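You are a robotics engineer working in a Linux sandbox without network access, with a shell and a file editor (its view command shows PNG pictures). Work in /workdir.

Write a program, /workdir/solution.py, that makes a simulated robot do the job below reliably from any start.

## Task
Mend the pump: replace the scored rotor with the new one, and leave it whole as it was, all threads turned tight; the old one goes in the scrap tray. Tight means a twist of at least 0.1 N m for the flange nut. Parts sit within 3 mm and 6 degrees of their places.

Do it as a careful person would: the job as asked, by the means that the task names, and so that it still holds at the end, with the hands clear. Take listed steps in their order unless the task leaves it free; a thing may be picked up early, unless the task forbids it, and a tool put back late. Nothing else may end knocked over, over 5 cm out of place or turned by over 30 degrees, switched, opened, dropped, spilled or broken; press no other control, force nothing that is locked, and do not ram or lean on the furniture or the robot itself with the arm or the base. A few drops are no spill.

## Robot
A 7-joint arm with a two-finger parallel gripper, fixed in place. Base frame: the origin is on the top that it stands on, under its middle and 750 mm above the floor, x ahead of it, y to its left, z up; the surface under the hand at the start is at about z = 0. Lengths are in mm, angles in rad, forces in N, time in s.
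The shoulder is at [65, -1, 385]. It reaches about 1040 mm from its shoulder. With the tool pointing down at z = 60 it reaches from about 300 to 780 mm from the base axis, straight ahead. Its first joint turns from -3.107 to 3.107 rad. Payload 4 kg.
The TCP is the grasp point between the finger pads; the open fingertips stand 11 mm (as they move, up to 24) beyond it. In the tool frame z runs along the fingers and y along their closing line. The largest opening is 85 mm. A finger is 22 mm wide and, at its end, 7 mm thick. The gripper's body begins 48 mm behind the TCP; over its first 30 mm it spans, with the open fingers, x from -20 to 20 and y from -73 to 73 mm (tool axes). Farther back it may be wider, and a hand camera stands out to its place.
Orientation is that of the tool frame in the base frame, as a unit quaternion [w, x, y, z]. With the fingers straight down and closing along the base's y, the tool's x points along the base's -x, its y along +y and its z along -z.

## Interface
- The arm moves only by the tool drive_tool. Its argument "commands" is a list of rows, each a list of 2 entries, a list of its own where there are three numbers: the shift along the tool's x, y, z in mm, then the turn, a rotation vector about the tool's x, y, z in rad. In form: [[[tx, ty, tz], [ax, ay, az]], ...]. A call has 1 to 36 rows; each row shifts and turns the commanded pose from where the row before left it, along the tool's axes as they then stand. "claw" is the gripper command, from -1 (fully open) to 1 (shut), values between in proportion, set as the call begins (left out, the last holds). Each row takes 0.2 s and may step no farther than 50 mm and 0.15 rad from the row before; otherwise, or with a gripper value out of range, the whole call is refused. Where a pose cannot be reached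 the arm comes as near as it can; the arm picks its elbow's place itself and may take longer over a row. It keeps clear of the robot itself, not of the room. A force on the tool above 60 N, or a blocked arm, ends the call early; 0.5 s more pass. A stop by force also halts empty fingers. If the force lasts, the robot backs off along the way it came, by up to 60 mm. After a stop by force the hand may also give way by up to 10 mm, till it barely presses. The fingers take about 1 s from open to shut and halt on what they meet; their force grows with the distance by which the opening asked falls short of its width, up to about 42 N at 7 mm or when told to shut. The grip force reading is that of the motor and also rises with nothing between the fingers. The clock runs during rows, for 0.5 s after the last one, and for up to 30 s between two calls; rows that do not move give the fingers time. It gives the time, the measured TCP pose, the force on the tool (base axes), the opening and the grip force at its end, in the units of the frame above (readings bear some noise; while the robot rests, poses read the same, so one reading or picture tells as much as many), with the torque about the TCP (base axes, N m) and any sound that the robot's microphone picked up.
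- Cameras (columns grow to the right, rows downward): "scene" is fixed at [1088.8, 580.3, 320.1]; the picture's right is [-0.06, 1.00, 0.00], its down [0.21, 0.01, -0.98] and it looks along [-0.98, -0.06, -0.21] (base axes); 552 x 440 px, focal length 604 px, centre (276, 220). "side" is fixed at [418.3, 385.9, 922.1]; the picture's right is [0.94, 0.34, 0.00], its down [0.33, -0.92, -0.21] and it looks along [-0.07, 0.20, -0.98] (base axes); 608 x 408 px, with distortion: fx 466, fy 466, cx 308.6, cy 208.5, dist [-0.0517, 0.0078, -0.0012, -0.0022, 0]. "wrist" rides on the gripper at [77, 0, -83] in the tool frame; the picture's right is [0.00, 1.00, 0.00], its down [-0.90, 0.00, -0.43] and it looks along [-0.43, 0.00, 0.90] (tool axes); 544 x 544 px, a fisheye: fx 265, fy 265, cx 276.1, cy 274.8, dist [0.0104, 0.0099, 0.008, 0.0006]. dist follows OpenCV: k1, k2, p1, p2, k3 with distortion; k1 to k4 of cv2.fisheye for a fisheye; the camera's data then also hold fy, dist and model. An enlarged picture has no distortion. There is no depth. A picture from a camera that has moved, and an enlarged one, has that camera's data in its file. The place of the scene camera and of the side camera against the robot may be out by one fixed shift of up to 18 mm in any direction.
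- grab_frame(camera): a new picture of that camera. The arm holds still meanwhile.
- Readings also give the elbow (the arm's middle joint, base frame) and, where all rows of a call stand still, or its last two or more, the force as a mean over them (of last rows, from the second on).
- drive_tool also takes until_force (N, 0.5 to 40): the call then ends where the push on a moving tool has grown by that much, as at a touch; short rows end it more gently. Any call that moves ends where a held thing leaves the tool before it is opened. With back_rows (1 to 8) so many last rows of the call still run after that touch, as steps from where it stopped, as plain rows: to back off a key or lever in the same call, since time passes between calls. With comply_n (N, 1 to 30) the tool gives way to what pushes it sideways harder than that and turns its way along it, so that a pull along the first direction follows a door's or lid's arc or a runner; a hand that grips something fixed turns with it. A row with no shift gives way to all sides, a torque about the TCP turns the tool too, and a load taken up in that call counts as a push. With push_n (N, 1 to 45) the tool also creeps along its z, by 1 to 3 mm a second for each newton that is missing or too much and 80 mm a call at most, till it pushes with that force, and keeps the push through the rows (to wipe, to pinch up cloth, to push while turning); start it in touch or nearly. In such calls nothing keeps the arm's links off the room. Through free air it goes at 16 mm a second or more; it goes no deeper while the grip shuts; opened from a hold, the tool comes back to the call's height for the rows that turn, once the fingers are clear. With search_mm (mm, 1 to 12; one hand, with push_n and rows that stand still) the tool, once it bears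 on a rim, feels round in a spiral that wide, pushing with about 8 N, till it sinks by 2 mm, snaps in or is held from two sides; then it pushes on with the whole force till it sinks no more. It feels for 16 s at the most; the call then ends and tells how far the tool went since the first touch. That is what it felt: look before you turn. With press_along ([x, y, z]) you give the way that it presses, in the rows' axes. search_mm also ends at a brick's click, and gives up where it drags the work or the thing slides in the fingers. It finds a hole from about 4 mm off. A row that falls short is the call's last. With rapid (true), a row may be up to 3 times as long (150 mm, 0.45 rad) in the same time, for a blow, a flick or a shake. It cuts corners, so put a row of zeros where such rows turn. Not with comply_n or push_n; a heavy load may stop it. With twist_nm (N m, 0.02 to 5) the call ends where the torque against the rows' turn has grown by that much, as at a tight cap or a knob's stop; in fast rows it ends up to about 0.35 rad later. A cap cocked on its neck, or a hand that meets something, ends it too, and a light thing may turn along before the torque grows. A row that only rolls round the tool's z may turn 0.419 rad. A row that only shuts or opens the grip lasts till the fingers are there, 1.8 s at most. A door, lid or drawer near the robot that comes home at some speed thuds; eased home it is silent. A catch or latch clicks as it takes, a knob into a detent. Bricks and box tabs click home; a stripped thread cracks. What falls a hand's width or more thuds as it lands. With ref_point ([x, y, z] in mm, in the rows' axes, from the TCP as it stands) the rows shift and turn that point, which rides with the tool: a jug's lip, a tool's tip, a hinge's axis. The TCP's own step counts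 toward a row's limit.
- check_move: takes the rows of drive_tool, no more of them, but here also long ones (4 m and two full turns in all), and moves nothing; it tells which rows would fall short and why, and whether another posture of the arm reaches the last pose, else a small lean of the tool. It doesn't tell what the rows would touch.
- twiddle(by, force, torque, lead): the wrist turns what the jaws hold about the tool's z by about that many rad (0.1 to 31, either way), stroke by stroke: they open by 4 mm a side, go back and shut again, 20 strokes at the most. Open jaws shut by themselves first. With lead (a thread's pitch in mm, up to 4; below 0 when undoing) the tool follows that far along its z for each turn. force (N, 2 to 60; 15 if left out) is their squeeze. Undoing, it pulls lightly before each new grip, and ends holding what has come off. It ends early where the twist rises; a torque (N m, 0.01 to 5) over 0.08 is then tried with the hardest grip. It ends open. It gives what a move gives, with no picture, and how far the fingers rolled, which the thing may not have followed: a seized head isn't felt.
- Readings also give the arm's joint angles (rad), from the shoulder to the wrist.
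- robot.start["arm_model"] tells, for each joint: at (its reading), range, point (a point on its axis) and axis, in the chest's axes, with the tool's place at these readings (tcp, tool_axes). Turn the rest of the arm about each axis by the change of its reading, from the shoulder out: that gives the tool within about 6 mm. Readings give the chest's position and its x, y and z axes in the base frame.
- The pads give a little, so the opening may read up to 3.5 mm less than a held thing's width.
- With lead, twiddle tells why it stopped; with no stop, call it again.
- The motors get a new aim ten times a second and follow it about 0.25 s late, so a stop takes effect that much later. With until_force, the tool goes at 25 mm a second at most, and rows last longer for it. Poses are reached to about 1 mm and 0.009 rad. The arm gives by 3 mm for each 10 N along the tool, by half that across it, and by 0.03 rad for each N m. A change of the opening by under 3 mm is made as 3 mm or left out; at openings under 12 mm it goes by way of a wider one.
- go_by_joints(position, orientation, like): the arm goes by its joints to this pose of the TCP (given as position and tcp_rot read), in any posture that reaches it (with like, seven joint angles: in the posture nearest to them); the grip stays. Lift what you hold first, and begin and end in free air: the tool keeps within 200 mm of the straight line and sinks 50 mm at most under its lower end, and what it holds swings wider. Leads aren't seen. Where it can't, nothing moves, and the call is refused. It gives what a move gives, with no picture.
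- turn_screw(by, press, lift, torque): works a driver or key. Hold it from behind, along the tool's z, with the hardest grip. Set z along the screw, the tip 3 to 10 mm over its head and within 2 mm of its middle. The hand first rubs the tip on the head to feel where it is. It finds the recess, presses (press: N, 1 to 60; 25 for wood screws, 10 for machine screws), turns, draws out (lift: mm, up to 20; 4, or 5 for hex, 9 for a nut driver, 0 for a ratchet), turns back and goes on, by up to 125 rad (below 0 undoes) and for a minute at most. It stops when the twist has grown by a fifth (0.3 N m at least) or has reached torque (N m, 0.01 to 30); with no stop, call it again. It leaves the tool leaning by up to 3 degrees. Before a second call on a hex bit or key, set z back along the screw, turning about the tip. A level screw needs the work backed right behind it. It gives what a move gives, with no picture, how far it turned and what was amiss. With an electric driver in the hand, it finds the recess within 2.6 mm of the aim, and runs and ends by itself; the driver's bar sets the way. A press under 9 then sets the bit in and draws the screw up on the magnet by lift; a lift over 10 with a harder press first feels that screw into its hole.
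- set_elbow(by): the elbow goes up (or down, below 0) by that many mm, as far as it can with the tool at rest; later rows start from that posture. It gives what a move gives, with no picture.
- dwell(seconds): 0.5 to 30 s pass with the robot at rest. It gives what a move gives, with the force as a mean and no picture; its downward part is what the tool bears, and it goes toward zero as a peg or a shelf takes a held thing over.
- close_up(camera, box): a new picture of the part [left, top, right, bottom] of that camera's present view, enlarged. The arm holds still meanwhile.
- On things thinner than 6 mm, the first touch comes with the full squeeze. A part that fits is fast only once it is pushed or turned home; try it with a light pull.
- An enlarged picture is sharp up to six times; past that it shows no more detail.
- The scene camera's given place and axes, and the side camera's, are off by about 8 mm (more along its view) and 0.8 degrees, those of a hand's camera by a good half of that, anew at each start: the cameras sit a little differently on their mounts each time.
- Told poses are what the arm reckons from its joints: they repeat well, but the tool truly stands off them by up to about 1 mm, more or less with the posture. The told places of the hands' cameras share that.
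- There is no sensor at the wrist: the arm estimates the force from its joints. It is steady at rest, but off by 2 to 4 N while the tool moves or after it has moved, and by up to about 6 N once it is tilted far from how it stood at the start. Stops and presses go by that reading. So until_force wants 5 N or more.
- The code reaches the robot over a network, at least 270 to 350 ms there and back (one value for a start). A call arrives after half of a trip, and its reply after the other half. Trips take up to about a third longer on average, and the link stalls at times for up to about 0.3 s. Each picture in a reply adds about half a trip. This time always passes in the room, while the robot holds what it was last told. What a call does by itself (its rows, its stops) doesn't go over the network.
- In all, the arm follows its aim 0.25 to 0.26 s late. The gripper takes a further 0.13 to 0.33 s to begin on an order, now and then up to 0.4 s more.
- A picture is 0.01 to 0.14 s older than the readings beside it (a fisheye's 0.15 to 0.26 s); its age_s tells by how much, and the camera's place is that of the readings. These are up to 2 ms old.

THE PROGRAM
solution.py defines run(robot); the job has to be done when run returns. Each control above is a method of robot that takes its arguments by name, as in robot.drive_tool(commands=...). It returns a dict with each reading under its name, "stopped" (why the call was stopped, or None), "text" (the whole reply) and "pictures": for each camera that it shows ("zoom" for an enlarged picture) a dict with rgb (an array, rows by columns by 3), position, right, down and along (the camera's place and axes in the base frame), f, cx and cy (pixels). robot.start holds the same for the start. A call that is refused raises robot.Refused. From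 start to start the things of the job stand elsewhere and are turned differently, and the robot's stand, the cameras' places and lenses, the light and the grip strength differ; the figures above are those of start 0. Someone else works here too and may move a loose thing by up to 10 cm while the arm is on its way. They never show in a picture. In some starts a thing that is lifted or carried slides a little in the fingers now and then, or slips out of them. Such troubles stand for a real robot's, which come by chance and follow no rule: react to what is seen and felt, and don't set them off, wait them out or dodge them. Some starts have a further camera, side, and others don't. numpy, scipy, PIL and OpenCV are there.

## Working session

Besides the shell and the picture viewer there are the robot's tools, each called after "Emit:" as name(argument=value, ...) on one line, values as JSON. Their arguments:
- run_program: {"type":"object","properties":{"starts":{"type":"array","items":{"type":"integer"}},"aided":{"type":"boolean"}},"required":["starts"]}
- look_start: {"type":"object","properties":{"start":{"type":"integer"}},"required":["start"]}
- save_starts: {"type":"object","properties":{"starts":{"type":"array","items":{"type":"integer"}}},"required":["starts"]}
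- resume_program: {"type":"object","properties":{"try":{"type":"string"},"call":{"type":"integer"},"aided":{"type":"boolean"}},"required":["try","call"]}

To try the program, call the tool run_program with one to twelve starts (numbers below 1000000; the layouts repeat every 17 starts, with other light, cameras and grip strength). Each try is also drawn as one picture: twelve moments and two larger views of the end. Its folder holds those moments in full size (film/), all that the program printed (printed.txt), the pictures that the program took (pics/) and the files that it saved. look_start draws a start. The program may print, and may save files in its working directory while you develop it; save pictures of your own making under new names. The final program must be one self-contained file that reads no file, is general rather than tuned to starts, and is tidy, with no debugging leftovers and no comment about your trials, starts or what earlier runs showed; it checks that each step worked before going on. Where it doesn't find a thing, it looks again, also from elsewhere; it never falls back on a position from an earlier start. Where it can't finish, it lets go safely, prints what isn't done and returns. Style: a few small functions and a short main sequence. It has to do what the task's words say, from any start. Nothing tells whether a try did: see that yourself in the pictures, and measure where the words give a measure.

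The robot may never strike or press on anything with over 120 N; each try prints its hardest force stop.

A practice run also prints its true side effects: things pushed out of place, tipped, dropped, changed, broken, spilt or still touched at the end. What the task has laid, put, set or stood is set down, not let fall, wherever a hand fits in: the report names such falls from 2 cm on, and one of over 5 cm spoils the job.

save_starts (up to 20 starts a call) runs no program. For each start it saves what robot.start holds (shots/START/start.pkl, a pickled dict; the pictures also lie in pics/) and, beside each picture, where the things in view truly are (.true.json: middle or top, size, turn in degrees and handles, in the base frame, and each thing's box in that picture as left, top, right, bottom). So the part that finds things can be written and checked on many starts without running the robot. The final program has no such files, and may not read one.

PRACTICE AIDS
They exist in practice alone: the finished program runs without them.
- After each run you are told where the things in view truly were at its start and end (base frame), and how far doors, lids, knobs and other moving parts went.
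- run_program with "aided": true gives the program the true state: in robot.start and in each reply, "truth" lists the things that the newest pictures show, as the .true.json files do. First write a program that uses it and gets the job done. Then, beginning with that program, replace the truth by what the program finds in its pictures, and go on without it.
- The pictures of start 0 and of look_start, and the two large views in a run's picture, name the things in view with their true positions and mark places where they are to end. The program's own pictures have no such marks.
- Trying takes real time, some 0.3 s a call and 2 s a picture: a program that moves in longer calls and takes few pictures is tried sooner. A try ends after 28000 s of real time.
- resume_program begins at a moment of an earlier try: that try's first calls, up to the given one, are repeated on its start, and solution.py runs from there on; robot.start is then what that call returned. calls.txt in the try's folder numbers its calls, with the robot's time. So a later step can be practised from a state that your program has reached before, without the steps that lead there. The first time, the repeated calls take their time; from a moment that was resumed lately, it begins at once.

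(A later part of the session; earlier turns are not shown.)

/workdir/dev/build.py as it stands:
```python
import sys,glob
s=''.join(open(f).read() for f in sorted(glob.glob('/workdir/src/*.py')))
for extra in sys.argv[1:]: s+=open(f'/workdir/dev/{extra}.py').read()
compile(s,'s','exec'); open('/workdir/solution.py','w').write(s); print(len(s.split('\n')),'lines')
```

```bash
cd /workdir; sed -i '1i\\' src/f_job.py; python3 dev/build.py; grep -n -B4 -A3 'handling parts' solution.py; python3 -m pyflakes solution.py 2>&1 | head; python3 -m pycodestyle --max-line-length=110 solution.py 2>&1 | head; rm -rf dev/src_bak_055; cp -r src dev/src_bak_055; md5sum solution.py
```

```text
1220 lines
817-        order = (norm(local[usable] - wish, axis=1) + 30 * np.maximum(room - clear, 0)).argsort()
818-        return spots[order][clear[order] > 30]
819-
820-
821:# ---------------------------------------------------------------- handling parts
822-
823-def grasp_pose(part, back, side):
824-    """The hand, with these z and y axes, holding the part by what stands above its shoulder."""
python3.13: No module named pyflakes
python3.13: No module named pycodestyle
1fcf4a0d4d0da90c42ef1f7893fb8680  solution.py
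```

Emit:
run_program(starts=[5000,5001,5002,5003,5004,5005,5006,5007,5008,5009,5010,5011])

```text
start 5000: the program ran to its end; ended at 1442 s after 434 calls; force stops 0; side effects: none; picture: runs/055_start5000/film.png
truly, at the start (base frame, mm): new rotor middle [272.0, 414.0, 33.0], turned -110.0 degrees; pump cover middle [325.0, 537.0, 49.0], turned 45.0 degrees; flange nut middle [290.0, 502.0, 51.0], turned 45.0 degrees; flange nut middle [361.0, 573.0, 51.0], turned 45.0 degrees; scored rotor middle [325.0, 537.0, 46.0], turned 45.0 degrees; pump scrap top [452.0, 693.0, 4.0], turned 45.0 degrees
truly, at the end (base frame, mm): new rotor middle [325.0, 538.0, 46.0], turned -135.0 degrees; pump cover middle [326.0, 538.0, 49.0], turned 45.0 degrees; flange nut middle [290.0, 502.0, 51.0], turned 87.0 degrees; flange nut middle [361.0, 573.0, 51.0], turned -92.0 degrees; scored rotor middle [447.0, 684.0, 37.0], turned 45.0 degrees; pump scrap top [452.0, 693.0, 4.0], turned 45.0 degrees; scrap tray middle [452.0, 693.0, 16.0], turned 45.0 degrees; leaflet middle [137.0, 753.0, 133.0], turned 48.0 degrees; bolt middle [622.0, 863.0, 9.0], turned 45.0 degrees
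The pump is mended.

start 5001: the program ran to its end; ended at 1474 s after 441 calls; force stops 0; side effects: none; picture: runs/055_start5001/film.png
truly, at the start (base frame, mm): new rotor middle [102.0, 463.0, 33.0], turned -82.0 degrees; pump cover middle [290.0, 502.0, 49.0], turned 45.0 degrees; flange nut middle [254.0, 467.0, 51.0], turned 45.0 degrees; flange nut middle [325.0, 537.0, 51.0], turned 45.0 degrees; scored rotor middle [290.0, 502.0, 46.0], turned 45.0 degrees; pump scrap top [417.0, 658.0, 4.0], turned 45.0 degrees; leaflet middle [57.0, 627.0, 133.0], turned 44.0 degrees; red flat connector middle [-39.0, 223.0, 8.0], turned -45.0 degrees; blue flat connector middle [-3.0, 188.0, 8.0], turned -45.0 degrees
truly, at the end (base frame, mm): new rotor middle [290.0, 502.0, 46.0], turned -75.0 degrees; pump cover middle [290.0, 503.0, 49.0], turned 45.0 degrees; flange nut middle [254.0, 467.0, 51.0], turned 88.0 degrees; flange nut middle [325.0, 537.0, 51.0], turned -89.0 degrees; scored rotor middle [412.0, 648.0, 37.0], turned 45.0 degrees; pump scrap top [417.0, 658.0, 4.0], turned 45.0 degrees; scrap tray middle [417.0, 658.0, 16.0], turned 45.0 degrees; leaflet middle [57.0, 627.0, 133.0], turned 44.0 degrees; bolt middle [587.0, 827.0, 9.0], turned 45.0 degrees
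The pump is mended.

start 5002: the program ran to its end; ended at 1487 s after 456 calls; force stops 0; side effects: none; picture: runs/055_start5002/film.png
truly, at the start (base frame, mm): new rotor middle [110.0, 438.0, 33.0], turned 69.0 degrees; pump cover middle [325.0, 537.0, 49.0], turned 45.0 degrees; flange nut middle [290.0, 502.0, 51.0], turned 45.0 degrees; flange nut middle [361.0, 573.0, 51.0], turned 45.0 degrees; scored rotor middle [325.0, 537.0, 46.0], turned 45.0 degrees; pump scrap top [452.0, 693.0, 4.0], turned 45.0 degrees; leaflet middle [149.0, 712.0, 133.0], turned 42.0 degrees; red flat connector middle [-3.0, 258.0, 8.0], turned -45.0 degrees; blue flat connector middle [32.0, 223.0, 8.0], turned -45.0 degrees; yellow flat connector middle [67.0, 188.0, 8.0], turned -45.0 degrees; scrap tray middle [452.0, 693.0, 16.0], turned 45.0 degrees
truly, at the end (base frame, mm): new rotor middle [325.0, 538.0, 46.0], turned 45.0 degrees; pump cover middle [326.0, 538.0, 49.0], turned 45.0 degrees; flange nut middle [290.0, 502.0, 51.0], turned 88.0 degrees; flange nut middle [361.0, 573.0, 51.0], turned -91.0 degrees; scored rotor middle [446.0, 683.0, 37.0], turned 45.0 degrees; pump scrap top [452.0, 693.0, 4.0], turned 45.0 degrees; scrap tray middle [452.0, 693.0, 16.0], turned 45.0 degrees; leaflet middle [149.0, 712.0, 133.0], turned 42.0 degrees; bolt middle [622.0, 863.0, 9.0], turned 45.0 degrees
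cover: the fingers missed it
The pump is mended.

start 5003: the program ran to its end; ended at 1465 s after 437 calls; force stops 0; side effects: none; picture: runs/055_start5003/film.png
truly, at the start (base frame, mm): new rotor middle [110.0, 388.0, 33.0], turned -45.0 degrees; pump cover middle [325.0, 537.0, 49.0], turned 45.0 degrees; flange nut middle [290.0, 502.0, 51.0], turned 45.0 degrees; flange nut middle [361.0, 573.0, 51.0], turned 45.0 degrees; scored rotor middle [325.0, 537.0, 46.0], turned 45.0 degrees; pump scrap top [452.0, 693.0, 4.0], turned 45.0 degrees; hook-up chart middle [-363.0, 321.0, 158.0], turned 45.0 degrees; red flat connector middle [-3.0, 258.0, 8.0], turned -45.0 degrees; leaflet middle [123.0, 673.0, 133.0], turned 35.0 degrees; blue flat connector middle [32.0, 223.0, 8.0], turned -45.0 degrees; yellow flat connector middle [67.0, 188.0, 8.0], turned -45.0 degrees
truly, at the end (base frame, mm): new rotor middle [325.0, 537.0, 46.0], turned -15.0 degrees; pump cover middle [325.0, 538.0, 49.0], turned 45.0 degrees; flange nut middle [290.0, 502.0, 51.0], turned 83.0 degrees; flange nut middle [361.0, 573.0, 51.0], turned -157.0 degrees; scored rotor middle [447.0, 684.0, 37.0], turned 45.0 degrees; pump scrap top [452.0, 693.0, 4.0], turned 45.0 degrees; scrap tray middle [452.0, 693.0, 16.0], turned 45.0 degrees; leaflet middle [123.0, 673.0, 133.0], turned 35.0 degrees; bolt middle [622.0, 863.0, 9.0], turned 45.0 degrees
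The pump is mended.

start 5004: the program ran to its end; ended at 1479 s after 440 calls; force stops 0; side effects: none; picture: runs/055_start5004/film.png
truly, at the start (base frame, mm): new rotor middle [169.0, 354.0, 33.0], turned -97.0 degrees; pump cover middle [325.0, 537.0, 49.0], turned 45.0 degrees; flange nut middle [290.0, 502.0, 51.0], turned 45.0 degrees; flange nut middle [361.0, 573.0, 51.0], turned 45.0 degrees; scored rotor middle [325.0, 537.0, 46.0], turned 45.0 degrees; pump scrap top [452.0, 693.0, 4.0], turned 45.0 degrees
truly, at the end (base frame, mm): new rotor middle [325.0, 538.0, 46.0], turned -75.0 degrees; pump cover middle [325.0, 538.0, 49.0], turned 45.0 degrees; flange nut middle [290.0, 502.0, 51.0], turned 78.0 degrees; flange nut middle [361.0, 573.0, 51.0], turned -42.0 degrees; scored rotor middle [447.0, 683.0, 37.0], turned 45.0 degrees; pump scrap top [452.0, 693.0, 4.0], turned 45.0 degrees; scrap tray middle [452.0, 693.0, 16.0], turned 45.0 degrees; leaflet middle [130.0, 729.0, 133.0], turned 34.0 degrees; bolt middle [622.0, 863.0, 9.0], turned 45.0 degrees
nut 2: it slipped out of the fingers
The pump is mended.

start 5005: the program ran to its end; ended at 1468 s after 438 calls; force stops 0; side effects: none; picture: runs/055_start5005/film.png
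truly, at the start (base frame, mm): new rotor middle [221.0, 330.0, 33.0], turned 117.0 degrees; pump cover middle [254.0, 537.0, 49.0], turned 45.0 degrees; flange nut middle [219.0, 502.0, 51.0], turned 45.0 degrees; flange nut middle [290.0, 573.0, 51.0], turned 45.0 degrees; scored rotor middle [254.0, 537.0, 46.0], turned 45.0 degrees; pump scrap top [382.0, 693.0, 4.0], turned 45.0 degrees; red flat connector middle [-74.0, 258.0, 8.0], turned -45.0 degrees; leaflet middle [106.0, 783.0, 133.0], turned 47.0 degrees; blue flat connector middle [-39.0, 223.0, 8.0], turned -45.0 degrees; yellow flat connector middle [-3.0, 188.0, 8.0], turned -45.0 degrees
truly, at the end (base frame, mm): new rotor middle [255.0, 538.0, 46.0], turned 105.0 degrees; pump cover middle [255.0, 538.0, 49.0], turned 45.0 degrees; flange nut middle [219.0, 502.0, 51.0], turned 147.0 degrees; flange nut middle [290.0, 573.0, 51.0], turned 89.0 degrees; scored rotor middle [377.0, 683.0, 37.0], turned 44.0 degrees; pump scrap top [382.0, 693.0, 4.0], turned 45.0 degrees; scrap tray middle [382.0, 693.0, 16.0], turned 45.0 degrees; leaflet middle [106.0, 783.0, 133.0], turned 47.0 degrees; bolt middle [551.0, 863.0, 9.0], turned 45.0 degrees
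nut 1: it slipped out of the fingers
The pump is mended.

start 5006: the program ran to its end; ended at 1421 s after 431 calls; force stops 0; side effects: none; picture: runs/055_start5006/film.png
truly, at the start (base frame, mm): new rotor middle [-4.0, 427.0, 33.0], turned -153.0 degrees; pump cover middle [219.0, 502.0, 49.0], turned 45.0 degrees; flange nut middle [184.0, 467.0, 51.0], turned 45.0 degrees; flange nut middle [254.0, 537.0, 51.0], turned 45.0 degrees; scored rotor middle [219.0, 502.0, 46.0], turned 45.0 degrees; pump scrap top [346.0, 658.0, 4.0], turned 45.0 degrees; red flat connector middle [-109.0, 223.0, 8.0], turned -45.0 degrees; leaflet middle [113.0, 773.0, 133.0], turned 58.0 degrees; blue flat connector middle [-74.0, 188.0, 8.0], turned -45.0 degrees; yellow flat connector middle [-39.0, 152.0, 8.0], turned -45.0 degrees
truly, at the end (base frame, mm): new rotor middle [219.0, 502.0, 46.0], turned -135.0 degrees; pump cover middle [219.0, 503.0, 49.0], turned 45.0 degrees; flange nut middle [184.0, 467.0, 51.0], turned 82.0 degrees; flange nut middle [254.0, 537.0, 51.0], turned 83.0 degrees; scored rotor middle [342.0, 648.0, 37.0], turned 50.0 degrees; pump scrap top [346.0, 658.0, 4.0], turned 45.0 degrees; scrap tray middle [346.0, 658.0, 16.0], turned 45.0 degrees; leaflet middle [113.0, 773.0, 133.0], turned 58.0 degrees; bolt middle [516.0, 827.0, 9.0], turned 45.0 degrees
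The pump is mended.

start 5007: the program ran to its end; ended at 1698 s after 511 calls; force stops 0; side effects: none; picture: runs/055_start5007/film.png
truly, at the start (base frame, mm): new rotor middle [189.0, 367.0, 33.0], turned 4.0 degrees; pump cover middle [254.0, 537.0, 49.0], turned 45.0 degrees; flange nut middle [219.0, 502.0, 51.0], turned 45.0 degrees; flange nut middle [290.0, 573.0, 51.0], turned 45.0 degrees; scored rotor middle [254.0, 537.0, 46.0], turned 45.0 degrees; pump scrap top [382.0, 693.0, 4.0], turned 45.0 degrees
truly, at the end (base frame, mm): new rotor middle [255.0, 537.0, 46.0], turned -14.0 degrees; pump cover middle [255.0, 538.0, 49.0], turned 45.0 degrees; flange nut middle [219.0, 502.0, 51.0], turned 88.0 degrees; flange nut middle [290.0, 573.0, 51.0], turned -88.0 degrees; scored rotor middle [377.0, 683.0, 37.0], turned 45.0 degrees; pump scrap top [382.0, 693.0, 4.0], turned 45.0 degrees; scrap tray middle [382.0, 693.0, 16.0], turned 45.0 degrees; leaflet middle [88.0, 716.0, 133.0], turned 35.0 degrees; bolt middle [551.0, 863.0, 9.0], turned 45.0 degrees
The pump is mended.

start 5008: the program ran to its end; ended at 1607 s after 494 calls; force stops 0; side effects: none; picture: runs/055_start5008/film.png
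truly, at the start (base frame, mm): new rotor middle [304.0, 598.0, 33.0], turned -160.0 degrees; pump cover middle [361.0, 502.0, 49.0], turned 45.0 degrees; flange nut middle [325.0, 467.0, 51.0], turned 45.0 degrees; flange nut middle [396.0, 537.0, 51.0], turned 45.0 degrees; scored rotor middle [361.0, 502.0, 46.0], turned 45.0 degrees; pump scrap top [488.0, 658.0, 4.0], turned 45.0 degrees
truly, at the end (base frame, mm): new rotor middle [361.0, 502.0, 46.0], turned -135.0 degrees; pump cover middle [361.0, 503.0, 49.0], turned 45.0 degrees; flange nut middle [325.0, 467.0, 51.0], turned 81.0 degrees; flange nut middle [396.0, 537.0, 51.0], turned -98.0 degrees; scored rotor middle [481.0, 649.0, 37.0], turned 45.0 degrees; pump scrap top [488.0, 658.0, 4.0], turned 45.0 degrees; scrap tray middle [488.0, 658.0, 16.0], turned 45.0 degrees; leaflet middle [209.0, 725.0, 133.0], turned 43.0 degrees; bolt middle [657.0, 827.0, 9.0], turned 45.0 degrees
nut 2: it slipped out of the fingers
nut 1: the fingers missed it
The pump is mended.

start 5009: the program ran to its end; ended at 1384 s after 431 calls; force stops 0; side effects: none; picture: runs/055_start5009/film.png
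truly, at the start (base frame, mm): new rotor middle [297.0, 353.0, 33.0], turned -99.0 degrees; pump cover middle [510.0, 250.0, 49.0], turned 0.0 degrees; flange nut middle [460.0, 250.0, 51.0], turned 0.0 degrees; flange nut middle [560.0, 250.0, 51.0], turned 0.0 degrees; scored rotor middle [510.0, 250.0, 46.0], turned 0.0 degrees; pump scrap top [710.0, 270.0, 4.0], turned 0.0 degrees
truly, at the end (base frame, mm): new rotor middle [510.0, 250.0, 46.0], turned -121.0 degrees; pump cover middle [511.0, 250.0, 49.0], turned 0.0 degrees; flange nut middle [460.0, 250.0, 51.0], turned 45.0 degrees; flange nut middle [560.0, 250.0, 51.0], turned 47.0 degrees; scored rotor middle [699.0, 265.0, 37.0], turned 1.0 degrees; pump scrap top [710.0, 270.0, 4.0], turned 0.0 degrees; leaflet middle [599.0, 467.0, 133.0], turned -2.0 degrees; scrap tray middle [710.0, 270.0, 16.0], turned 0.0 degrees; bolt middle [950.0, 270.0, 9.0], turned 0.0 degrees
The pump is mended.

start 5010: the program ran to its end; ended at 1544 s after 462 calls; force stops 0; side effects: none; picture: runs/055_start5010/film.png
truly, at the start (base frame, mm): new rotor middle [240.0, 575.0, 33.0], turned 82.0 degrees; pump cover middle [361.0, 573.0, 49.0], turned 45.0 degrees; flange nut middle [325.0, 537.0, 51.0], turned 45.0 degrees; flange nut middle [396.0, 608.0, 51.0], turned 45.0 degrees; scored rotor middle [361.0, 573.0, 46.0], turned 45.0 degrees; pump scrap top [488.0, 728.0, 4.0], turned 45.0 degrees; blue flat connector middle [67.0, 258.0, 8.0], turned -45.0 degrees; yellow flat connector middle [103.0, 223.0, 8.0], turned -45.0 degrees; red flat connector middle [32.0, 294.0, 8.0], turned -45.0 degrees; leaflet middle [130.0, 724.0, 133.0], turned 35.0 degrees
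truly, at the end (base frame, mm): new rotor middle [361.0, 573.0, 46.0], turned 106.0 degrees; pump cover middle [361.0, 574.0, 49.0], turned 45.0 degrees; flange nut middle [325.0, 537.0, 51.0], turned 20.0 degrees; flange nut middle [396.0, 608.0, 51.0], turned 140.0 degrees; scored rotor middle [483.0, 718.0, 37.0], turned 45.0 degrees; pump scrap top [488.0, 728.0, 4.0], turned 45.0 degrees; scrap tray middle [488.0, 728.0, 16.0], turned 45.0 degrees; leaflet middle [130.0, 724.0, 133.0], turned 35.0 degrees; bolt middle [657.0, 898.0, 9.0], turned 45.0 degrees
nut 2: it slipped out of the fingers
The pump is mended.

start 5011: the program ran to its end; ended at 1499 s after 433 calls; force stops 0; side effects: none; picture: runs/055_start5011/film.png
truly, at the start (base frame, mm): new rotor middle [245.0, 479.0, 37.0], turned 149.0 degrees; pump cover middle [361.0, 573.0, 49.0], turned 45.0 degrees; flange nut middle [325.0, 537.0, 51.0], turned 45.0 degrees; flange nut middle [396.0, 608.0, 51.0], turned 45.0 degrees; scored rotor middle [361.0, 573.0, 46.0], turned 45.0 degrees; pump scrap top [488.0, 728.0, 4.0], turned 45.0 degrees; yellow flat connector middle [103.0, 223.0, 8.0], turned -45.0 degrees
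truly, at the end (base frame, mm): new rotor middle [361.0, 573.0, 46.0], turned 165.0 degrees; pump cover middle [361.0, 573.0, 49.0], turned 45.0 degrees; flange nut middle [325.0, 537.0, 51.0], turned -95.0 degrees; flange nut middle [396.0, 608.0, 51.0], turned -153.0 degrees; scored rotor middle [482.0, 719.0, 37.0], turned 45.0 degrees; pump scrap top [488.0, 728.0, 4.0], turned 45.0 degrees; scrap tray middle [488.0, 728.0, 16.0], turned 45.0 degrees; leaflet middle [254.0, 813.0, 133.0], turned 46.0 degrees; bolt middle [657.0, 898.0, 9.0], turned 45.0 degrees
The pump is mended.
```

View /workdir/runs/055_start5011/film.png

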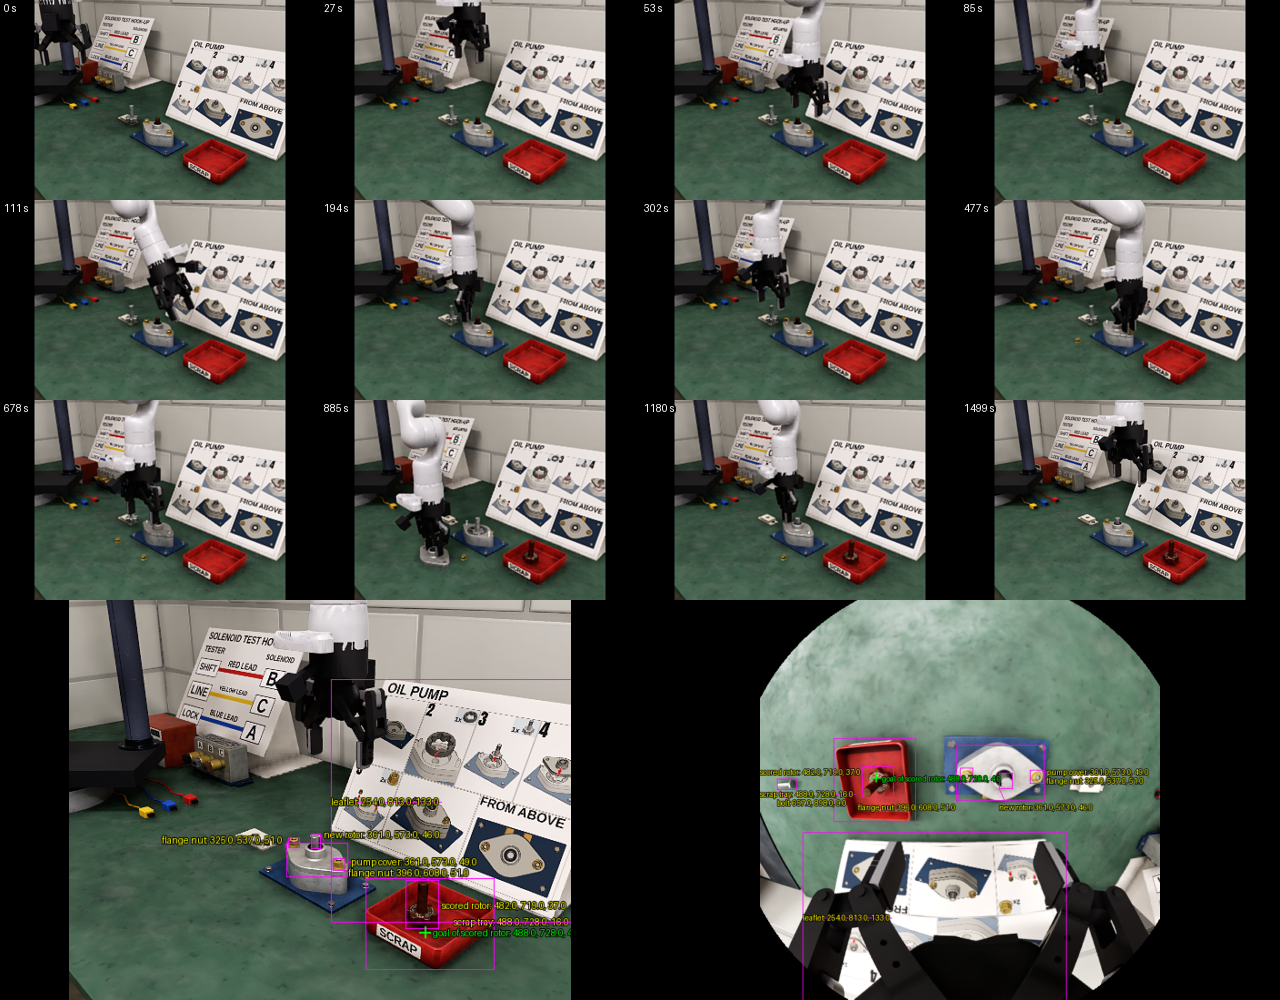

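```bash
cd /workdir; ls runs/055_start5011 runs/055_start5011/film; tail -30 runs/055_start5011/calls.txt | cut -c1-260; cat runs/055_start5011/printed.txt
```

```text
runs/055_start5011:
calls.txt
film
film.png
pics
printed.txt
solution.py

runs/055_start5011/film:
00_0s.png
01_27s.png
02_53s.png
03_85s.png
04_111s.png
05_194s.png
06_302s.png
07_477s.png
08_678s.png
09_885s.png
10_1180s.png
11_1499s.png
404 1315.5 s dwell
405 1315.8 s grab_frame
406 1318.2 s drive_tool
407 1319.7 s drive_tool
408 1322.1 s drive_tool
409 1383.9 s twiddle
410 1385.6 s drive_tool
411 1388.5 s drive_tool
412 1390.6 s drive_tool
413 1392.2 s dwell
414 1392.6 s close_up
415 1394.5 s drive_tool
416 1396.1 s dwell
417 1396.5 s close_up
418 1398.8 s dwell
419 1399.3 s grab_frame
420 1401.5 s drive_tool
421 1403.0 s drive_tool
422 1405.5 s drive_tool
423 1470.0 s twiddle
424 1482.5 s twiddle
425 1484.1 s drive_tool
426 1488.0 s drive_tool
427 1490.2 s drive_tool
428 1491.7 s dwell
429 1492.0 s close_up
430 1494.0 s drive_tool
431 1495.5 s dwell
432 1495.9 s close_up
433 1498.7 s drive_tool
The pump is mended.
```

Emit:
run_program(starts=[5012,5013,5014,5015,5016,6113,7224,8335,9446,10557,11668,12779])

```text
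start 5012: the program ran to its end; ended at 1433 s after 432 calls; force stops 0; side effects: none; picture: runs/056_start5012/film.png
truly, at the start (base frame, mm): new rotor middle [292.0, 399.0, 33.0], turned -47.0 degrees; pump cover middle [510.0, 200.0, 49.0], turned 0.0 degrees; flange nut middle [460.0, 200.0, 51.0], turned 0.0 degrees; flange nut middle [560.0, 200.0, 51.0], turned 0.0 degrees; scored rotor middle [510.0, 200.0, 46.0], turned 0.0 degrees; pump scrap top [710.0, 220.0, 4.0], turned 0.0 degrees
truly, at the end (base frame, mm): new rotor middle [510.0, 200.0, 46.0], turned -60.0 degrees; pump cover middle [510.0, 200.0, 49.0], turned 0.0 degrees; flange nut middle [460.0, 200.0, 51.0], turned 44.0 degrees; flange nut middle [560.0, 200.0, 51.0], turned 45.0 degrees; scored rotor middle [699.0, 216.0, 37.0], turned 0.0 degrees; pump scrap top [710.0, 220.0, 4.0], turned 0.0 degrees; scrap tray middle [710.0, 220.0, 16.0], turned 0.0 degrees; leaflet middle [587.0, 460.0, 133.0], turned 13.0 degrees; bolt middle [950.0, 220.0, 9.0], turned 0.0 degrees
The pump is mended.

start 5013: the program ran to its end; ended at 1508 s after 441 calls; force stops 0; side effects: none; picture: runs/056_start5013/film.png
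truly, at the start (base frame, mm): new rotor middle [462.0, 329.0, 33.0], turned -6.0 degrees; pump cover middle [710.0, 150.0, 49.0], turned 0.0 degrees; flange nut middle [660.0, 150.0, 51.0], turned 0.0 degrees; flange nut middle [760.0, 150.0, 51.0], turned 0.0 degrees; scored rotor middle [710.0, 150.0, 46.0], turned 0.0 degrees; pump scrap top [910.0, 170.0, 4.0], turned 0.0 degrees; hook-up chart middle [70.0, 484.0, 158.0], turned 0.0 degrees; red flat connector middle [281.0, 185.0, 8.0], turned -90.0 degrees; blue flat connector middle [281.0, 135.0, 8.0], turned -90.0 degrees; yellow flat connector middle [281.0, 85.0, 8.0], turned -90.0 degrees
truly, at the end (base frame, mm): new rotor middle [710.0, 150.0, 46.0], turned 0.0 degrees; pump cover middle [711.0, 150.0, 49.0], turned 0.0 degrees; flange nut middle [660.0, 150.0, 51.0], turned -136.0 degrees; flange nut middle [760.0, 150.0, 51.0], turned 104.0 degrees; scored rotor middle [899.0, 167.0, 37.0], turned 0.0 degrees; pump scrap top [910.0, 170.0, 4.0], turned 0.0 degrees; scrap tray middle [910.0, 170.0, 16.0], turned 0.0 degrees; leaflet middle [748.0, 401.0, 133.0], turned 4.0 degrees; bolt middle [1150.0, 170.0, 9.0], turned 0.0 degrees
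The pump is mended.

start 5014: the program ran to its end; ended at 1518 s after 456 calls; force stops 0; side effects: none; picture: runs/056_start5014/film.png
truly, at the start (base frame, mm): new rotor middle [390.0, 610.0, 33.0], turned 31.0 degrees; pump cover middle [254.0, 608.0, 49.0], turned 45.0 degrees; flange nut middle [219.0, 573.0, 51.0], turned 45.0 degrees; flange nut middle [290.0, 644.0, 51.0], turned 45.0 degrees; scored rotor middle [254.0, 608.0, 46.0], turned 45.0 degrees; pump scrap top [382.0, 764.0, 4.0], turned 45.0 degrees; blue flat connector middle [-39.0, 294.0, 8.0], turned -45.0 degrees; yellow flat connector middle [-3.0, 258.0, 8.0], turned -45.0 degrees; red flat connector middle [-74.0, 329.0, 8.0], turned -45.0 degrees
truly, at the end (base frame, mm): new rotor middle [255.0, 608.0, 46.0], turned 44.0 degrees; pump cover middle [255.0, 608.0, 49.0], turned 45.0 degrees; flange nut middle [219.0, 573.0, 51.0], turned 84.0 degrees; flange nut middle [290.0, 644.0, 51.0], turned -95.0 degrees; scored rotor middle [377.0, 753.0, 37.0], turned 46.0 degrees; pump scrap top [382.0, 764.0, 4.0], turned 45.0 degrees; scrap tray middle [382.0, 764.0, 16.0], turned 45.0 degrees; leaflet middle [120.0, 846.0, 133.0], turned 42.0 degrees; bolt middle [551.0, 933.0, 9.0], turned 45.0 degrees
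cover: the fingers met something on the way down
The pump is mended.

start 5015: the program ran to its end; ended at 1581 s after 471 calls; force stops 0; side effects: none; picture: runs/056_start5015/film.png
truly, at the start (base frame, mm): new rotor middle [153.0, 451.0, 33.0], turned 165.0 degrees; pump cover middle [325.0, 537.0, 49.0], turned 45.0 degrees; flange nut middle [290.0, 502.0, 51.0], turned 45.0 degrees; flange nut middle [361.0, 573.0, 51.0], turned 45.0 degrees; scored rotor middle [325.0, 537.0, 46.0], turned 45.0 degrees; pump scrap top [453.0, 693.0, 4.0], turned 45.0 degrees
truly, at the end (base frame, mm): new rotor middle [326.0, 538.0, 46.0], turned 165.0 degrees; pump cover middle [326.0, 538.0, 49.0], turned 45.0 degrees; flange nut middle [290.0, 502.0, 51.0], turned 80.0 degrees; flange nut middle [361.0, 573.0, 51.0], turned -100.0 degrees; scored rotor middle [447.0, 683.0, 37.0], turned 46.0 degrees; pump scrap top [453.0, 693.0, 4.0], turned 45.0 degrees; scrap tray middle [453.0, 693.0, 16.0], turned 45.0 degrees; leaflet middle [138.0, 764.0, 133.0], turned 44.0 degrees; bolt middle [622.0, 863.0, 9.0], turned 45.0 degrees
nut 2: the fingers missed it
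The pump is mended.

start 5016: the program ran to its end; ended at 1449 s after 438 calls; force stops 0; side effects: none; picture: runs/056_start5016/film.png
truly, at the start (base frame, mm): new rotor middle [500.0, 443.0, 33.0], turned 1.0 degrees; pump cover middle [325.0, 537.0, 49.0], turned 45.0 degrees; flange nut middle [290.0, 502.0, 51.0], turned 45.0 degrees; flange nut middle [361.0, 573.0, 51.0], turned 45.0 degrees; scored rotor middle [325.0, 537.0, 46.0], turned 45.0 degrees; pump scrap top [452.0, 693.0, 4.0], turned 45.0 degrees; leaflet middle [135.0, 592.0, 133.0], turned 43.0 degrees; red flat connector middle [-3.0, 258.0, 8.0], turned -45.0 degrees; blue flat connector middle [32.0, 223.0, 8.0], turned -45.0 degrees; yellow flat connector middle [67.0, 188.0, 8.0], turned -45.0 degrees; hook-up chart middle [-363.0, 321.0, 158.0], turned 45.0 degrees
truly, at the end (base frame, mm): new rotor middle [325.0, 538.0, 46.0], turned -15.0 degrees; pump cover middle [326.0, 538.0, 49.0], turned 45.0 degrees; flange nut middle [290.0, 502.0, 51.0], turned 85.0 degrees; flange nut middle [361.0, 573.0, 51.0], turned -95.0 degrees; scored rotor middle [447.0, 683.0, 37.0], turned 47.0 degrees; pump scrap top [452.0, 693.0, 4.0], turned 45.0 degrees; leaflet middle [135.0, 592.0, 133.0], turned 43.0 degrees; scrap tray middle [452.0, 693.0, 16.0], turned 45.0 degrees; bolt middle [622.0, 863.0, 9.0], turned 45.0 degrees
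The pump is mended.

start 6113: the program ran to its end; ended at 1432 s after 436 calls; force stops 0; side effects: none; picture: runs/056_start6113/film.png
truly, at the start (base frame, mm): new rotor middle [304.0, 598.0, 33.0], turned -160.0 degrees; pump cover middle [361.0, 502.0, 49.0], turned 45.0 degrees; flange nut middle [325.0, 467.0, 51.0], turned 45.0 degrees; flange nut middle [396.0, 537.0, 51.0], turned 45.0 degrees; scored rotor middle [361.0, 502.0, 46.0], turned 45.0 degrees; pump scrap top [488.0, 658.0, 4.0], turned 45.0 degrees; yellow flat connector middle [103.0, 152.0, 8.0], turned -45.0 degrees; blue flat connector middle [67.0, 188.0, 8.0], turned -45.0 degrees; red flat connector middle [32.0, 223.0, 8.0], turned -45.0 degrees
truly, at the end (base frame, mm): new rotor middle [361.0, 502.0, 46.0], turned -135.0 degrees; pump cover middle [361.0, 502.0, 49.0], turned 45.0 degrees; flange nut middle [325.0, 467.0, 51.0], turned 90.0 degrees; flange nut middle [396.0, 537.0, 51.0], turned -88.0 degrees; scored rotor middle [482.0, 647.0, 37.0], turned 45.0 degrees; pump scrap top [488.0, 658.0, 4.0], turned 45.0 degrees; scrap tray middle [488.0, 658.0, 16.0], turned 45.0 degrees; leaflet middle [209.0, 725.0, 133.0], turned 43.0 degrees; bolt middle [657.0, 827.0, 9.0], turned 45.0 degrees
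The pump is mended.

start 7224: the program ran to its end; ended at 1484 s after 438 calls; force stops 0; side effects: none; picture: runs/056_start7224/film.png
truly, at the start (base frame, mm): new rotor middle [391.0, 610.0, 33.0], turned 31.0 degrees; pump cover middle [255.0, 608.0, 49.0], turned 45.0 degrees; flange nut middle [219.0, 573.0, 51.0], turned 45.0 degrees; flange nut middle [290.0, 643.0, 51.0], turned 45.0 degrees; scored rotor middle [255.0, 608.0, 46.0], turned 45.0 degrees; pump scrap top [382.0, 764.0, 4.0], turned 45.0 degrees
truly, at the end (base frame, mm): new rotor middle [255.0, 608.0, 46.0], turned 45.0 degrees; pump cover middle [255.0, 609.0, 49.0], turned 45.0 degrees; flange nut middle [219.0, 573.0, 51.0], turned 81.0 degrees; flange nut middle [290.0, 643.0, 51.0], turned -98.0 degrees; scored rotor middle [378.0, 754.0, 37.0], turned 45.0 degrees; pump scrap top [382.0, 764.0, 4.0], turned 45.0 degrees; scrap tray middle [382.0, 764.0, 16.0], turned 45.0 degrees; leaflet middle [120.0, 846.0, 133.0], turned 42.0 degrees; bolt middle [552.0, 933.0, 9.0], turned 45.0 degrees
The pump is mended.

start 8335: the program ran to its end; ended at 1459 s after 436 calls; force stops 0; side effects: none; picture: runs/056_start8335/film.png
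truly, at the start (base frame, mm): new rotor middle [110.0, 388.0, 33.0], turned -45.0 degrees; pump cover middle [325.0, 537.0, 49.0], turned 45.0 degrees; flange nut middle [290.0, 502.0, 51.0], turned 45.0 degrees; flange nut middle [361.0, 573.0, 51.0], turned 45.0 degrees; scored rotor middle [325.0, 537.0, 46.0], turned 45.0 degrees; pump scrap top [453.0, 693.0, 4.0], turned 45.0 degrees
truly, at the end (base frame, mm): new rotor middle [325.0, 537.0, 46.0], turned -15.0 degrees; pump cover middle [325.0, 538.0, 49.0], turned 45.0 degrees; flange nut middle [290.0, 502.0, 51.0], turned 81.0 degrees; flange nut middle [361.0, 573.0, 51.0], turned -100.0 degrees; scored rotor middle [447.0, 683.0, 37.0], turned 45.0 degrees; pump scrap top [453.0, 693.0, 4.0], turned 45.0 degrees; scrap tray middle [453.0, 693.0, 16.0], turned 45.0 degrees; leaflet middle [123.0, 673.0, 133.0], turned 35.0 degrees; bolt middle [622.0, 863.0, 9.0], turned 45.0 degrees
The pump is mended.

start 9446: the program ran to its end; ended at 1400 s after 429 calls; force stops 0; side effects: none; picture: runs/056_start9446/film.png
truly, at the start (base frame, mm): new rotor middle [297.0, 353.0, 33.0], turned -99.0 degrees; pump cover middle [510.0, 250.0, 49.0], turned 0.0 degrees; flange nut middle [460.0, 250.0, 51.0], turned 0.0 degrees; flange nut middle [560.0, 250.0, 51.0], turned 0.0 degrees; scored rotor middle [510.0, 250.0, 46.0], turned 0.0 degrees; pump scrap top [710.0, 270.0, 4.0], turned 0.0 degrees; leaflet middle [599.0, 467.0, 133.0], turned -2.0 degrees; scrap tray middle [710.0, 270.0, 16.0], turned 0.0 degrees; red flat connector middle [81.0, 285.0, 8.0], turned -90.0 degrees
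truly, at the end (base frame, mm): new rotor middle [510.0, 250.0, 46.0], turned -120.0 degrees; pump cover middle [510.0, 250.0, 49.0], turned 0.0 degrees; flange nut middle [460.0, 250.0, 51.0], turned 39.0 degrees; flange nut middle [560.0, 250.0, 51.0], turned 40.0 degrees; scored rotor middle [700.0, 267.0, 37.0], turned 0.0 degrees; pump scrap top [710.0, 270.0, 4.0], turned 0.0 degrees; leaflet middle [599.0, 467.0, 133.0], turned -2.0 degrees; scrap tray middle [710.0, 270.0, 16.0], turned 0.0 degrees; bolt middle [950.0, 270.0, 9.0], turned 0.0 degrees
The pump is mended.

start 10557: the program ran to its end; ended at 1418 s after 436 calls; force stops 0; side effects: none; picture: runs/056_start10557/film.png
truly, at the start (base frame, mm): new rotor middle [153.0, 451.0, 33.0], turned 165.0 degrees; pump cover middle [325.0, 537.0, 49.0], turned 45.0 degrees; flange nut middle [290.0, 502.0, 51.0], turned 45.0 degrees; flange nut middle [361.0, 573.0, 51.0], turned 45.0 degrees; scored rotor middle [325.0, 537.0, 46.0], turned 45.0 degrees; pump scrap top [452.0, 693.0, 4.0], turned 45.0 degrees
truly, at the end (base frame, mm): new rotor middle [325.0, 538.0, 46.0], turned 166.0 degrees; pump cover middle [326.0, 538.0, 49.0], turned 45.0 degrees; flange nut middle [290.0, 502.0, 51.0], turned 89.0 degrees; flange nut middle [361.0, 573.0, 51.0], turned -88.0 degrees; scored rotor middle [447.0, 682.0, 37.0], turned 45.0 degrees; pump scrap top [452.0, 693.0, 4.0], turned 45.0 degrees; scrap tray middle [452.0, 693.0, 16.0], turned 45.0 degrees; leaflet middle [138.0, 764.0, 133.0], turned 44.0 degrees; bolt middle [622.0, 863.0, 9.0], turned 45.0 degrees
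The pump is mended.

start 11668: the program ran to its end; ended at 1561 s after 467 calls; force stops 0; side effects: none; picture: runs/056_start11668/film.png
truly, at the start (base frame, mm): new rotor middle [169.0, 354.0, 33.0], turned -97.0 degrees; pump cover middle [325.0, 537.0, 49.0], turned 45.0 degrees; flange nut middle [290.0, 502.0, 51.0], turned 45.0 degrees; flange nut middle [361.0, 573.0, 51.0], turned 45.0 degrees; scored rotor middle [325.0, 537.0, 46.0], turned 45.0 degrees; pump scrap top [452.0, 693.0, 4.0], turned 45.0 degrees; red flat connector middle [-3.0, 258.0, 8.0], turned -45.0 degrees; blue flat connector middle [32.0, 223.0, 8.0], turned -45.0 degrees; leaflet middle [130.0, 729.0, 133.0], turned 34.0 degrees; hook-up chart middle [-363.0, 321.0, 158.0], turned 45.0 degrees; yellow flat connector middle [67.0, 188.0, 8.0], turned -45.0 degrees
truly, at the end (base frame, mm): new rotor middle [325.0, 538.0, 46.0], turned -75.0 degrees; pump cover middle [326.0, 538.0, 49.0], turned 45.0 degrees; flange nut middle [290.0, 502.0, 51.0], turned 145.0 degrees; flange nut middle [361.0, 573.0, 51.0], turned -94.0 degrees; scored rotor middle [447.0, 682.0, 37.0], turned 46.0 degrees; pump scrap top [452.0, 693.0, 4.0], turned 45.0 degrees; scrap tray middle [452.0, 693.0, 16.0], turned 45.0 degrees; leaflet middle [130.0, 729.0, 133.0], turned 34.0 degrees; bolt middle [622.0, 863.0, 9.0], turned 45.0 degrees
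nut 1: it slipped out of the fingers
cover: it slipped out of the fingers
The pump is mended.

start 12779: the program ran to its end; ended at 1432 s after 430 calls; force stops 0; side effects: none; picture: runs/056_start12779/film.png
truly, at the start (base frame, mm): new rotor middle [240.0, 575.0, 33.0], turned 82.0 degrees; pump cover middle [361.0, 573.0, 49.0], turned 45.0 degrees; flange nut middle [325.0, 537.0, 51.0], turned 45.0 degrees; flange nut middle [396.0, 608.0, 51.0], turned 45.0 degrees; scored rotor middle [361.0, 573.0, 46.0], turned 45.0 degrees; pump scrap top [488.0, 728.0, 4.0], turned 45.0 degrees; leaflet middle [130.0, 724.0, 133.0], turned 35.0 degrees; red flat connector middle [32.0, 294.0, 8.0], turned -45.0 degrees; blue flat connector middle [67.0, 258.0, 8.0], turned -45.0 degrees; yellow flat connector middle [103.0, 223.0, 8.0], turned -45.0 degrees
truly, at the end (base frame, mm): new rotor middle [361.0, 573.0, 46.0], turned 105.0 degrees; pump cover middle [361.0, 573.0, 49.0], turned 45.0 degrees; flange nut middle [325.0, 537.0, 51.0], turned -95.0 degrees; flange nut middle [396.0, 608.0, 51.0], turned 146.0 degrees; scored rotor middle [482.0, 719.0, 37.0], turned 45.0 degrees; pump scrap top [488.0, 728.0, 4.0], turned 45.0 degrees; scrap tray middle [488.0, 728.0, 16.0], turned 45.0 degrees; leaflet middle [130.0, 724.0, 133.0], turned 35.0 degrees; bolt middle [657.0, 898.0, 9.0], turned 45.0 degrees
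The pump is mended.
```

```bash
cd /workdir; for r in 056_start5014 055_start5002 056_start5015 055_start5008 056_start11668; do echo $r; ls runs/$r/pics | grep -v json | grep wrist | tr '\n' ' '; echo; done; cat dev/mont.py
```

```text
056_start5014
000_wrist.png 004_wrist.png 013_wrist.png 048_wrist.png 064_wrist.png 089_wrist.png 106_wrist.png 125_wrist.png 159_wrist.png 175_wrist.png 193_wrist.png 227_wrist.png 254_wrist.png 306_wrist.png 336_wrist.png 356_wrist.png 386_wrist.png 410_wrist.png 426_wrist.png 449_wrist.png 471_wrist.png 487_wrist.png 
055_start5002
000_wrist.png 003_wrist.png 012_wrist.png 046_wrist.png 062_wrist.png 087_wrist.png 105_wrist.png 124_wrist.png 158_wrist.png 174_wrist.png 193_wrist.png 227_wrist.png 254_wrist.png 306_wrist.png 336_wrist.png 358_wrist.png 387_wrist.png 410_wrist.png 426_wrist.png 449_wrist.png 471_wrist.png 487_wrist.png 
056_start5015
000_wrist.png 003_wrist.png 012_wrist.png 046_wrist.png 065_wrist.png 090_wrist.png 107_wrist.png 126_wrist.png 160_wrist.png 176_wrist.png 194_wrist.png 227_wrist.png 254_wrist.png 306_wrist.png 335_wrist.png 364_wrist.png 387_wrist.png 403_wrist.png 426_wrist.png 450_wrist.png 461_wrist.png 485_wrist.png 501_wrist.png 
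055_start5008
000_wrist.png 003_wrist.png 012_wrist.png 046_wrist.png 062_wrist.png 086_wrist.png 104_wrist.png 122_wrist.png 156_wrist.png 173_wrist.png 191_wrist.png 226_wrist.png 253_wrist.png 305_wrist.png 334_wrist.png 364_wrist.png 386_wrist.png 410_wrist.png 426_wrist.png 443_wrist.png 465_wrist.png 486_wrist.png 510_wrist.png 526_wrist.png 
056_start11668
000_wrist.png 005_wrist.png 016_wrist.png 050_wrist.png 066_wrist.png 091_wrist.png 109_wrist.png 128_wrist.png 163_wrist.png 180_wrist.png 198_wrist.png 231_wrist.png 258_wrist.png 310_wrist.png 340_wrist.png 366_wrist.png 397_wrist.png 421_wrist.png 437_wrist.png 460_wrist.png 483_wrist.png 499_wrist.png 
import sys, cv2, numpy as np
def mont(files, out, cols=3, size=None):
    ims=[cv2.imread(f) if isinstance(f,str) else f for f in files]
    if size: ims=[cv2.resize(i,(size,int(i.shape[0]*size/i.shape[1])),interpolation=cv2.INTER_AREA) for i in ims]
    H=max(i.shape[0] for i in ims); W=max(i.shape[1] for i in ims)
    rows=(len(ims)+cols-1)//cols
    M=np.zeros((rows*H,cols*W,3),np.uint8)
    for k,i in enumerate(ims):
        M[k//cols*H:k//cols*H+i.shape[0],k%cols*W:k%cols*W+i.shape[1]]=i
        if isinstance(files[k],str): cv2.putText(M,files[k].split('/')[-1][:-4],(k%cols*W+3,k//cols*H+14),0,0.5,(0,255,255),1)
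    cv2.imwrite(out,M)
if __name__=='__main__':
    mont(sys.argv[4:],sys.argv[1],int(sys.argv[2]),int(sys.argv[3]))
```

View /workdir/runs/056_start11668/film.png

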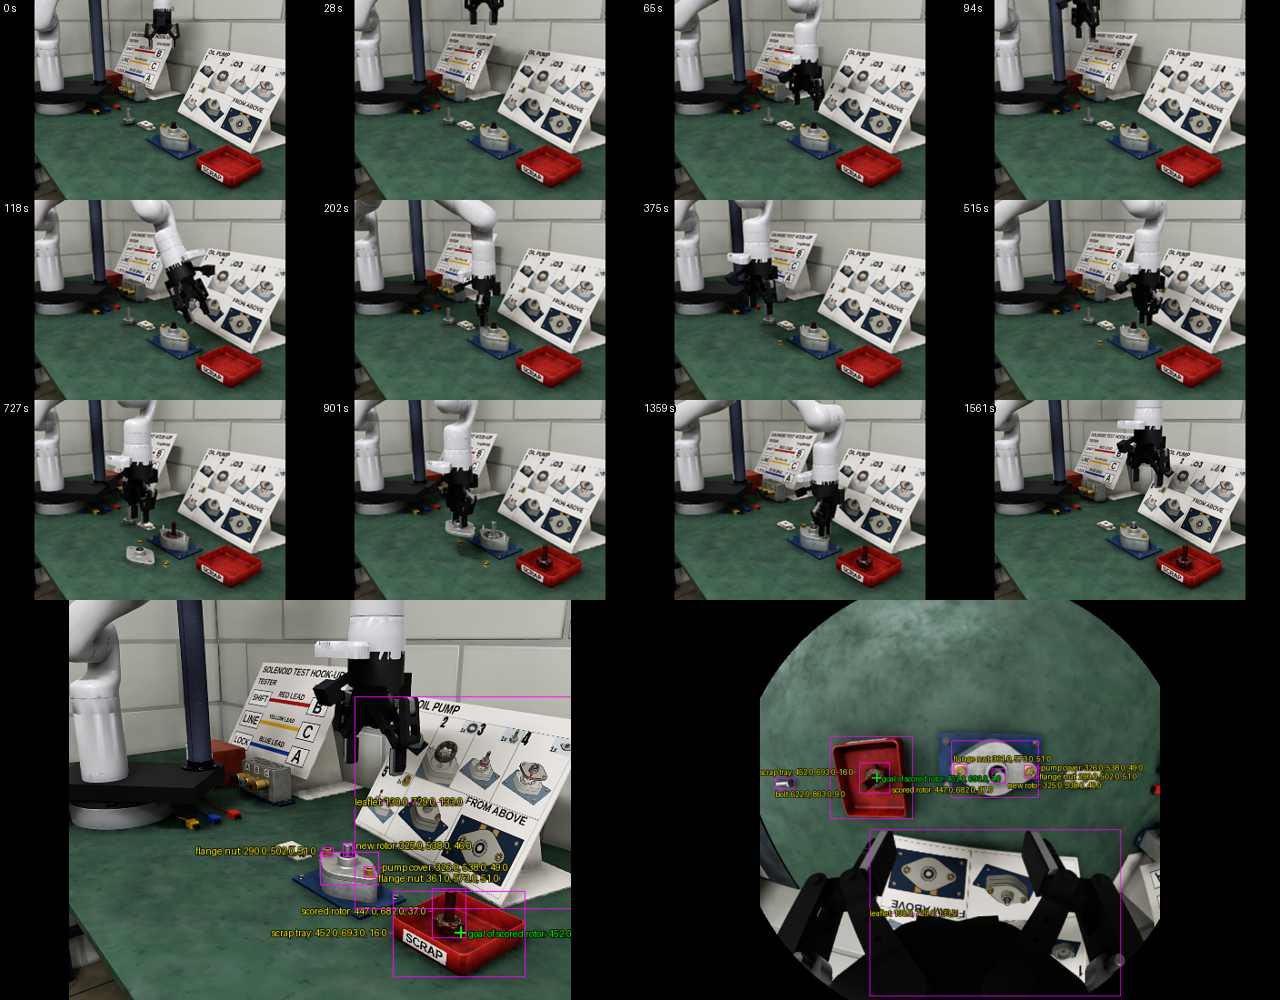

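```bash
cd /workdir; python3 dev/mont.py dev/a.png 4 400 runs/056_start5014/pics/{336,356}_wrist.png runs/055_start5002/pics/{336,358}_wrist.png runs/056_start5015/pics/{426,450}_wrist.png runs/055_start5008/pics/{386,410}_wrist.png; for r in 056_start5014:336 055_start5002:336 056_start5015:426 055_start5008:386; do n=${r#*:}; ls runs/${r%:*}/pics | grep png | awk -F_ -v n=$n '$1>=n-12 && $1<=n+30' | tr '\n' ' '; echo; done
```

```text
325_zoom.png 328_zoom.png 331_zoom.png 334_zoom.png 336_wrist.png 345_zoom.png 348_zoom.png 351_zoom.png 354_zoom.png 356_wrist.png 365_zoom.png 
325_zoom.png 328_zoom.png 331_zoom.png 334_zoom.png 336_wrist.png 347_zoom.png 350_zoom.png 353_zoom.png 356_zoom.png 358_wrist.png 
415_zoom.png 418_zoom.png 421_zoom.png 424_zoom.png 426_wrist.png 436_zoom.png 439_zoom.png 443_zoom.png 446_zoom.png 450_wrist.png 452_zoom.png 456_zoom.png 
374_zoom.png 377_zoom.png 380_zoom.png 384_zoom.png 386_wrist.png 396_zoom.png 405_zoom.png 408_zoom.png 410_wrist.png 
```

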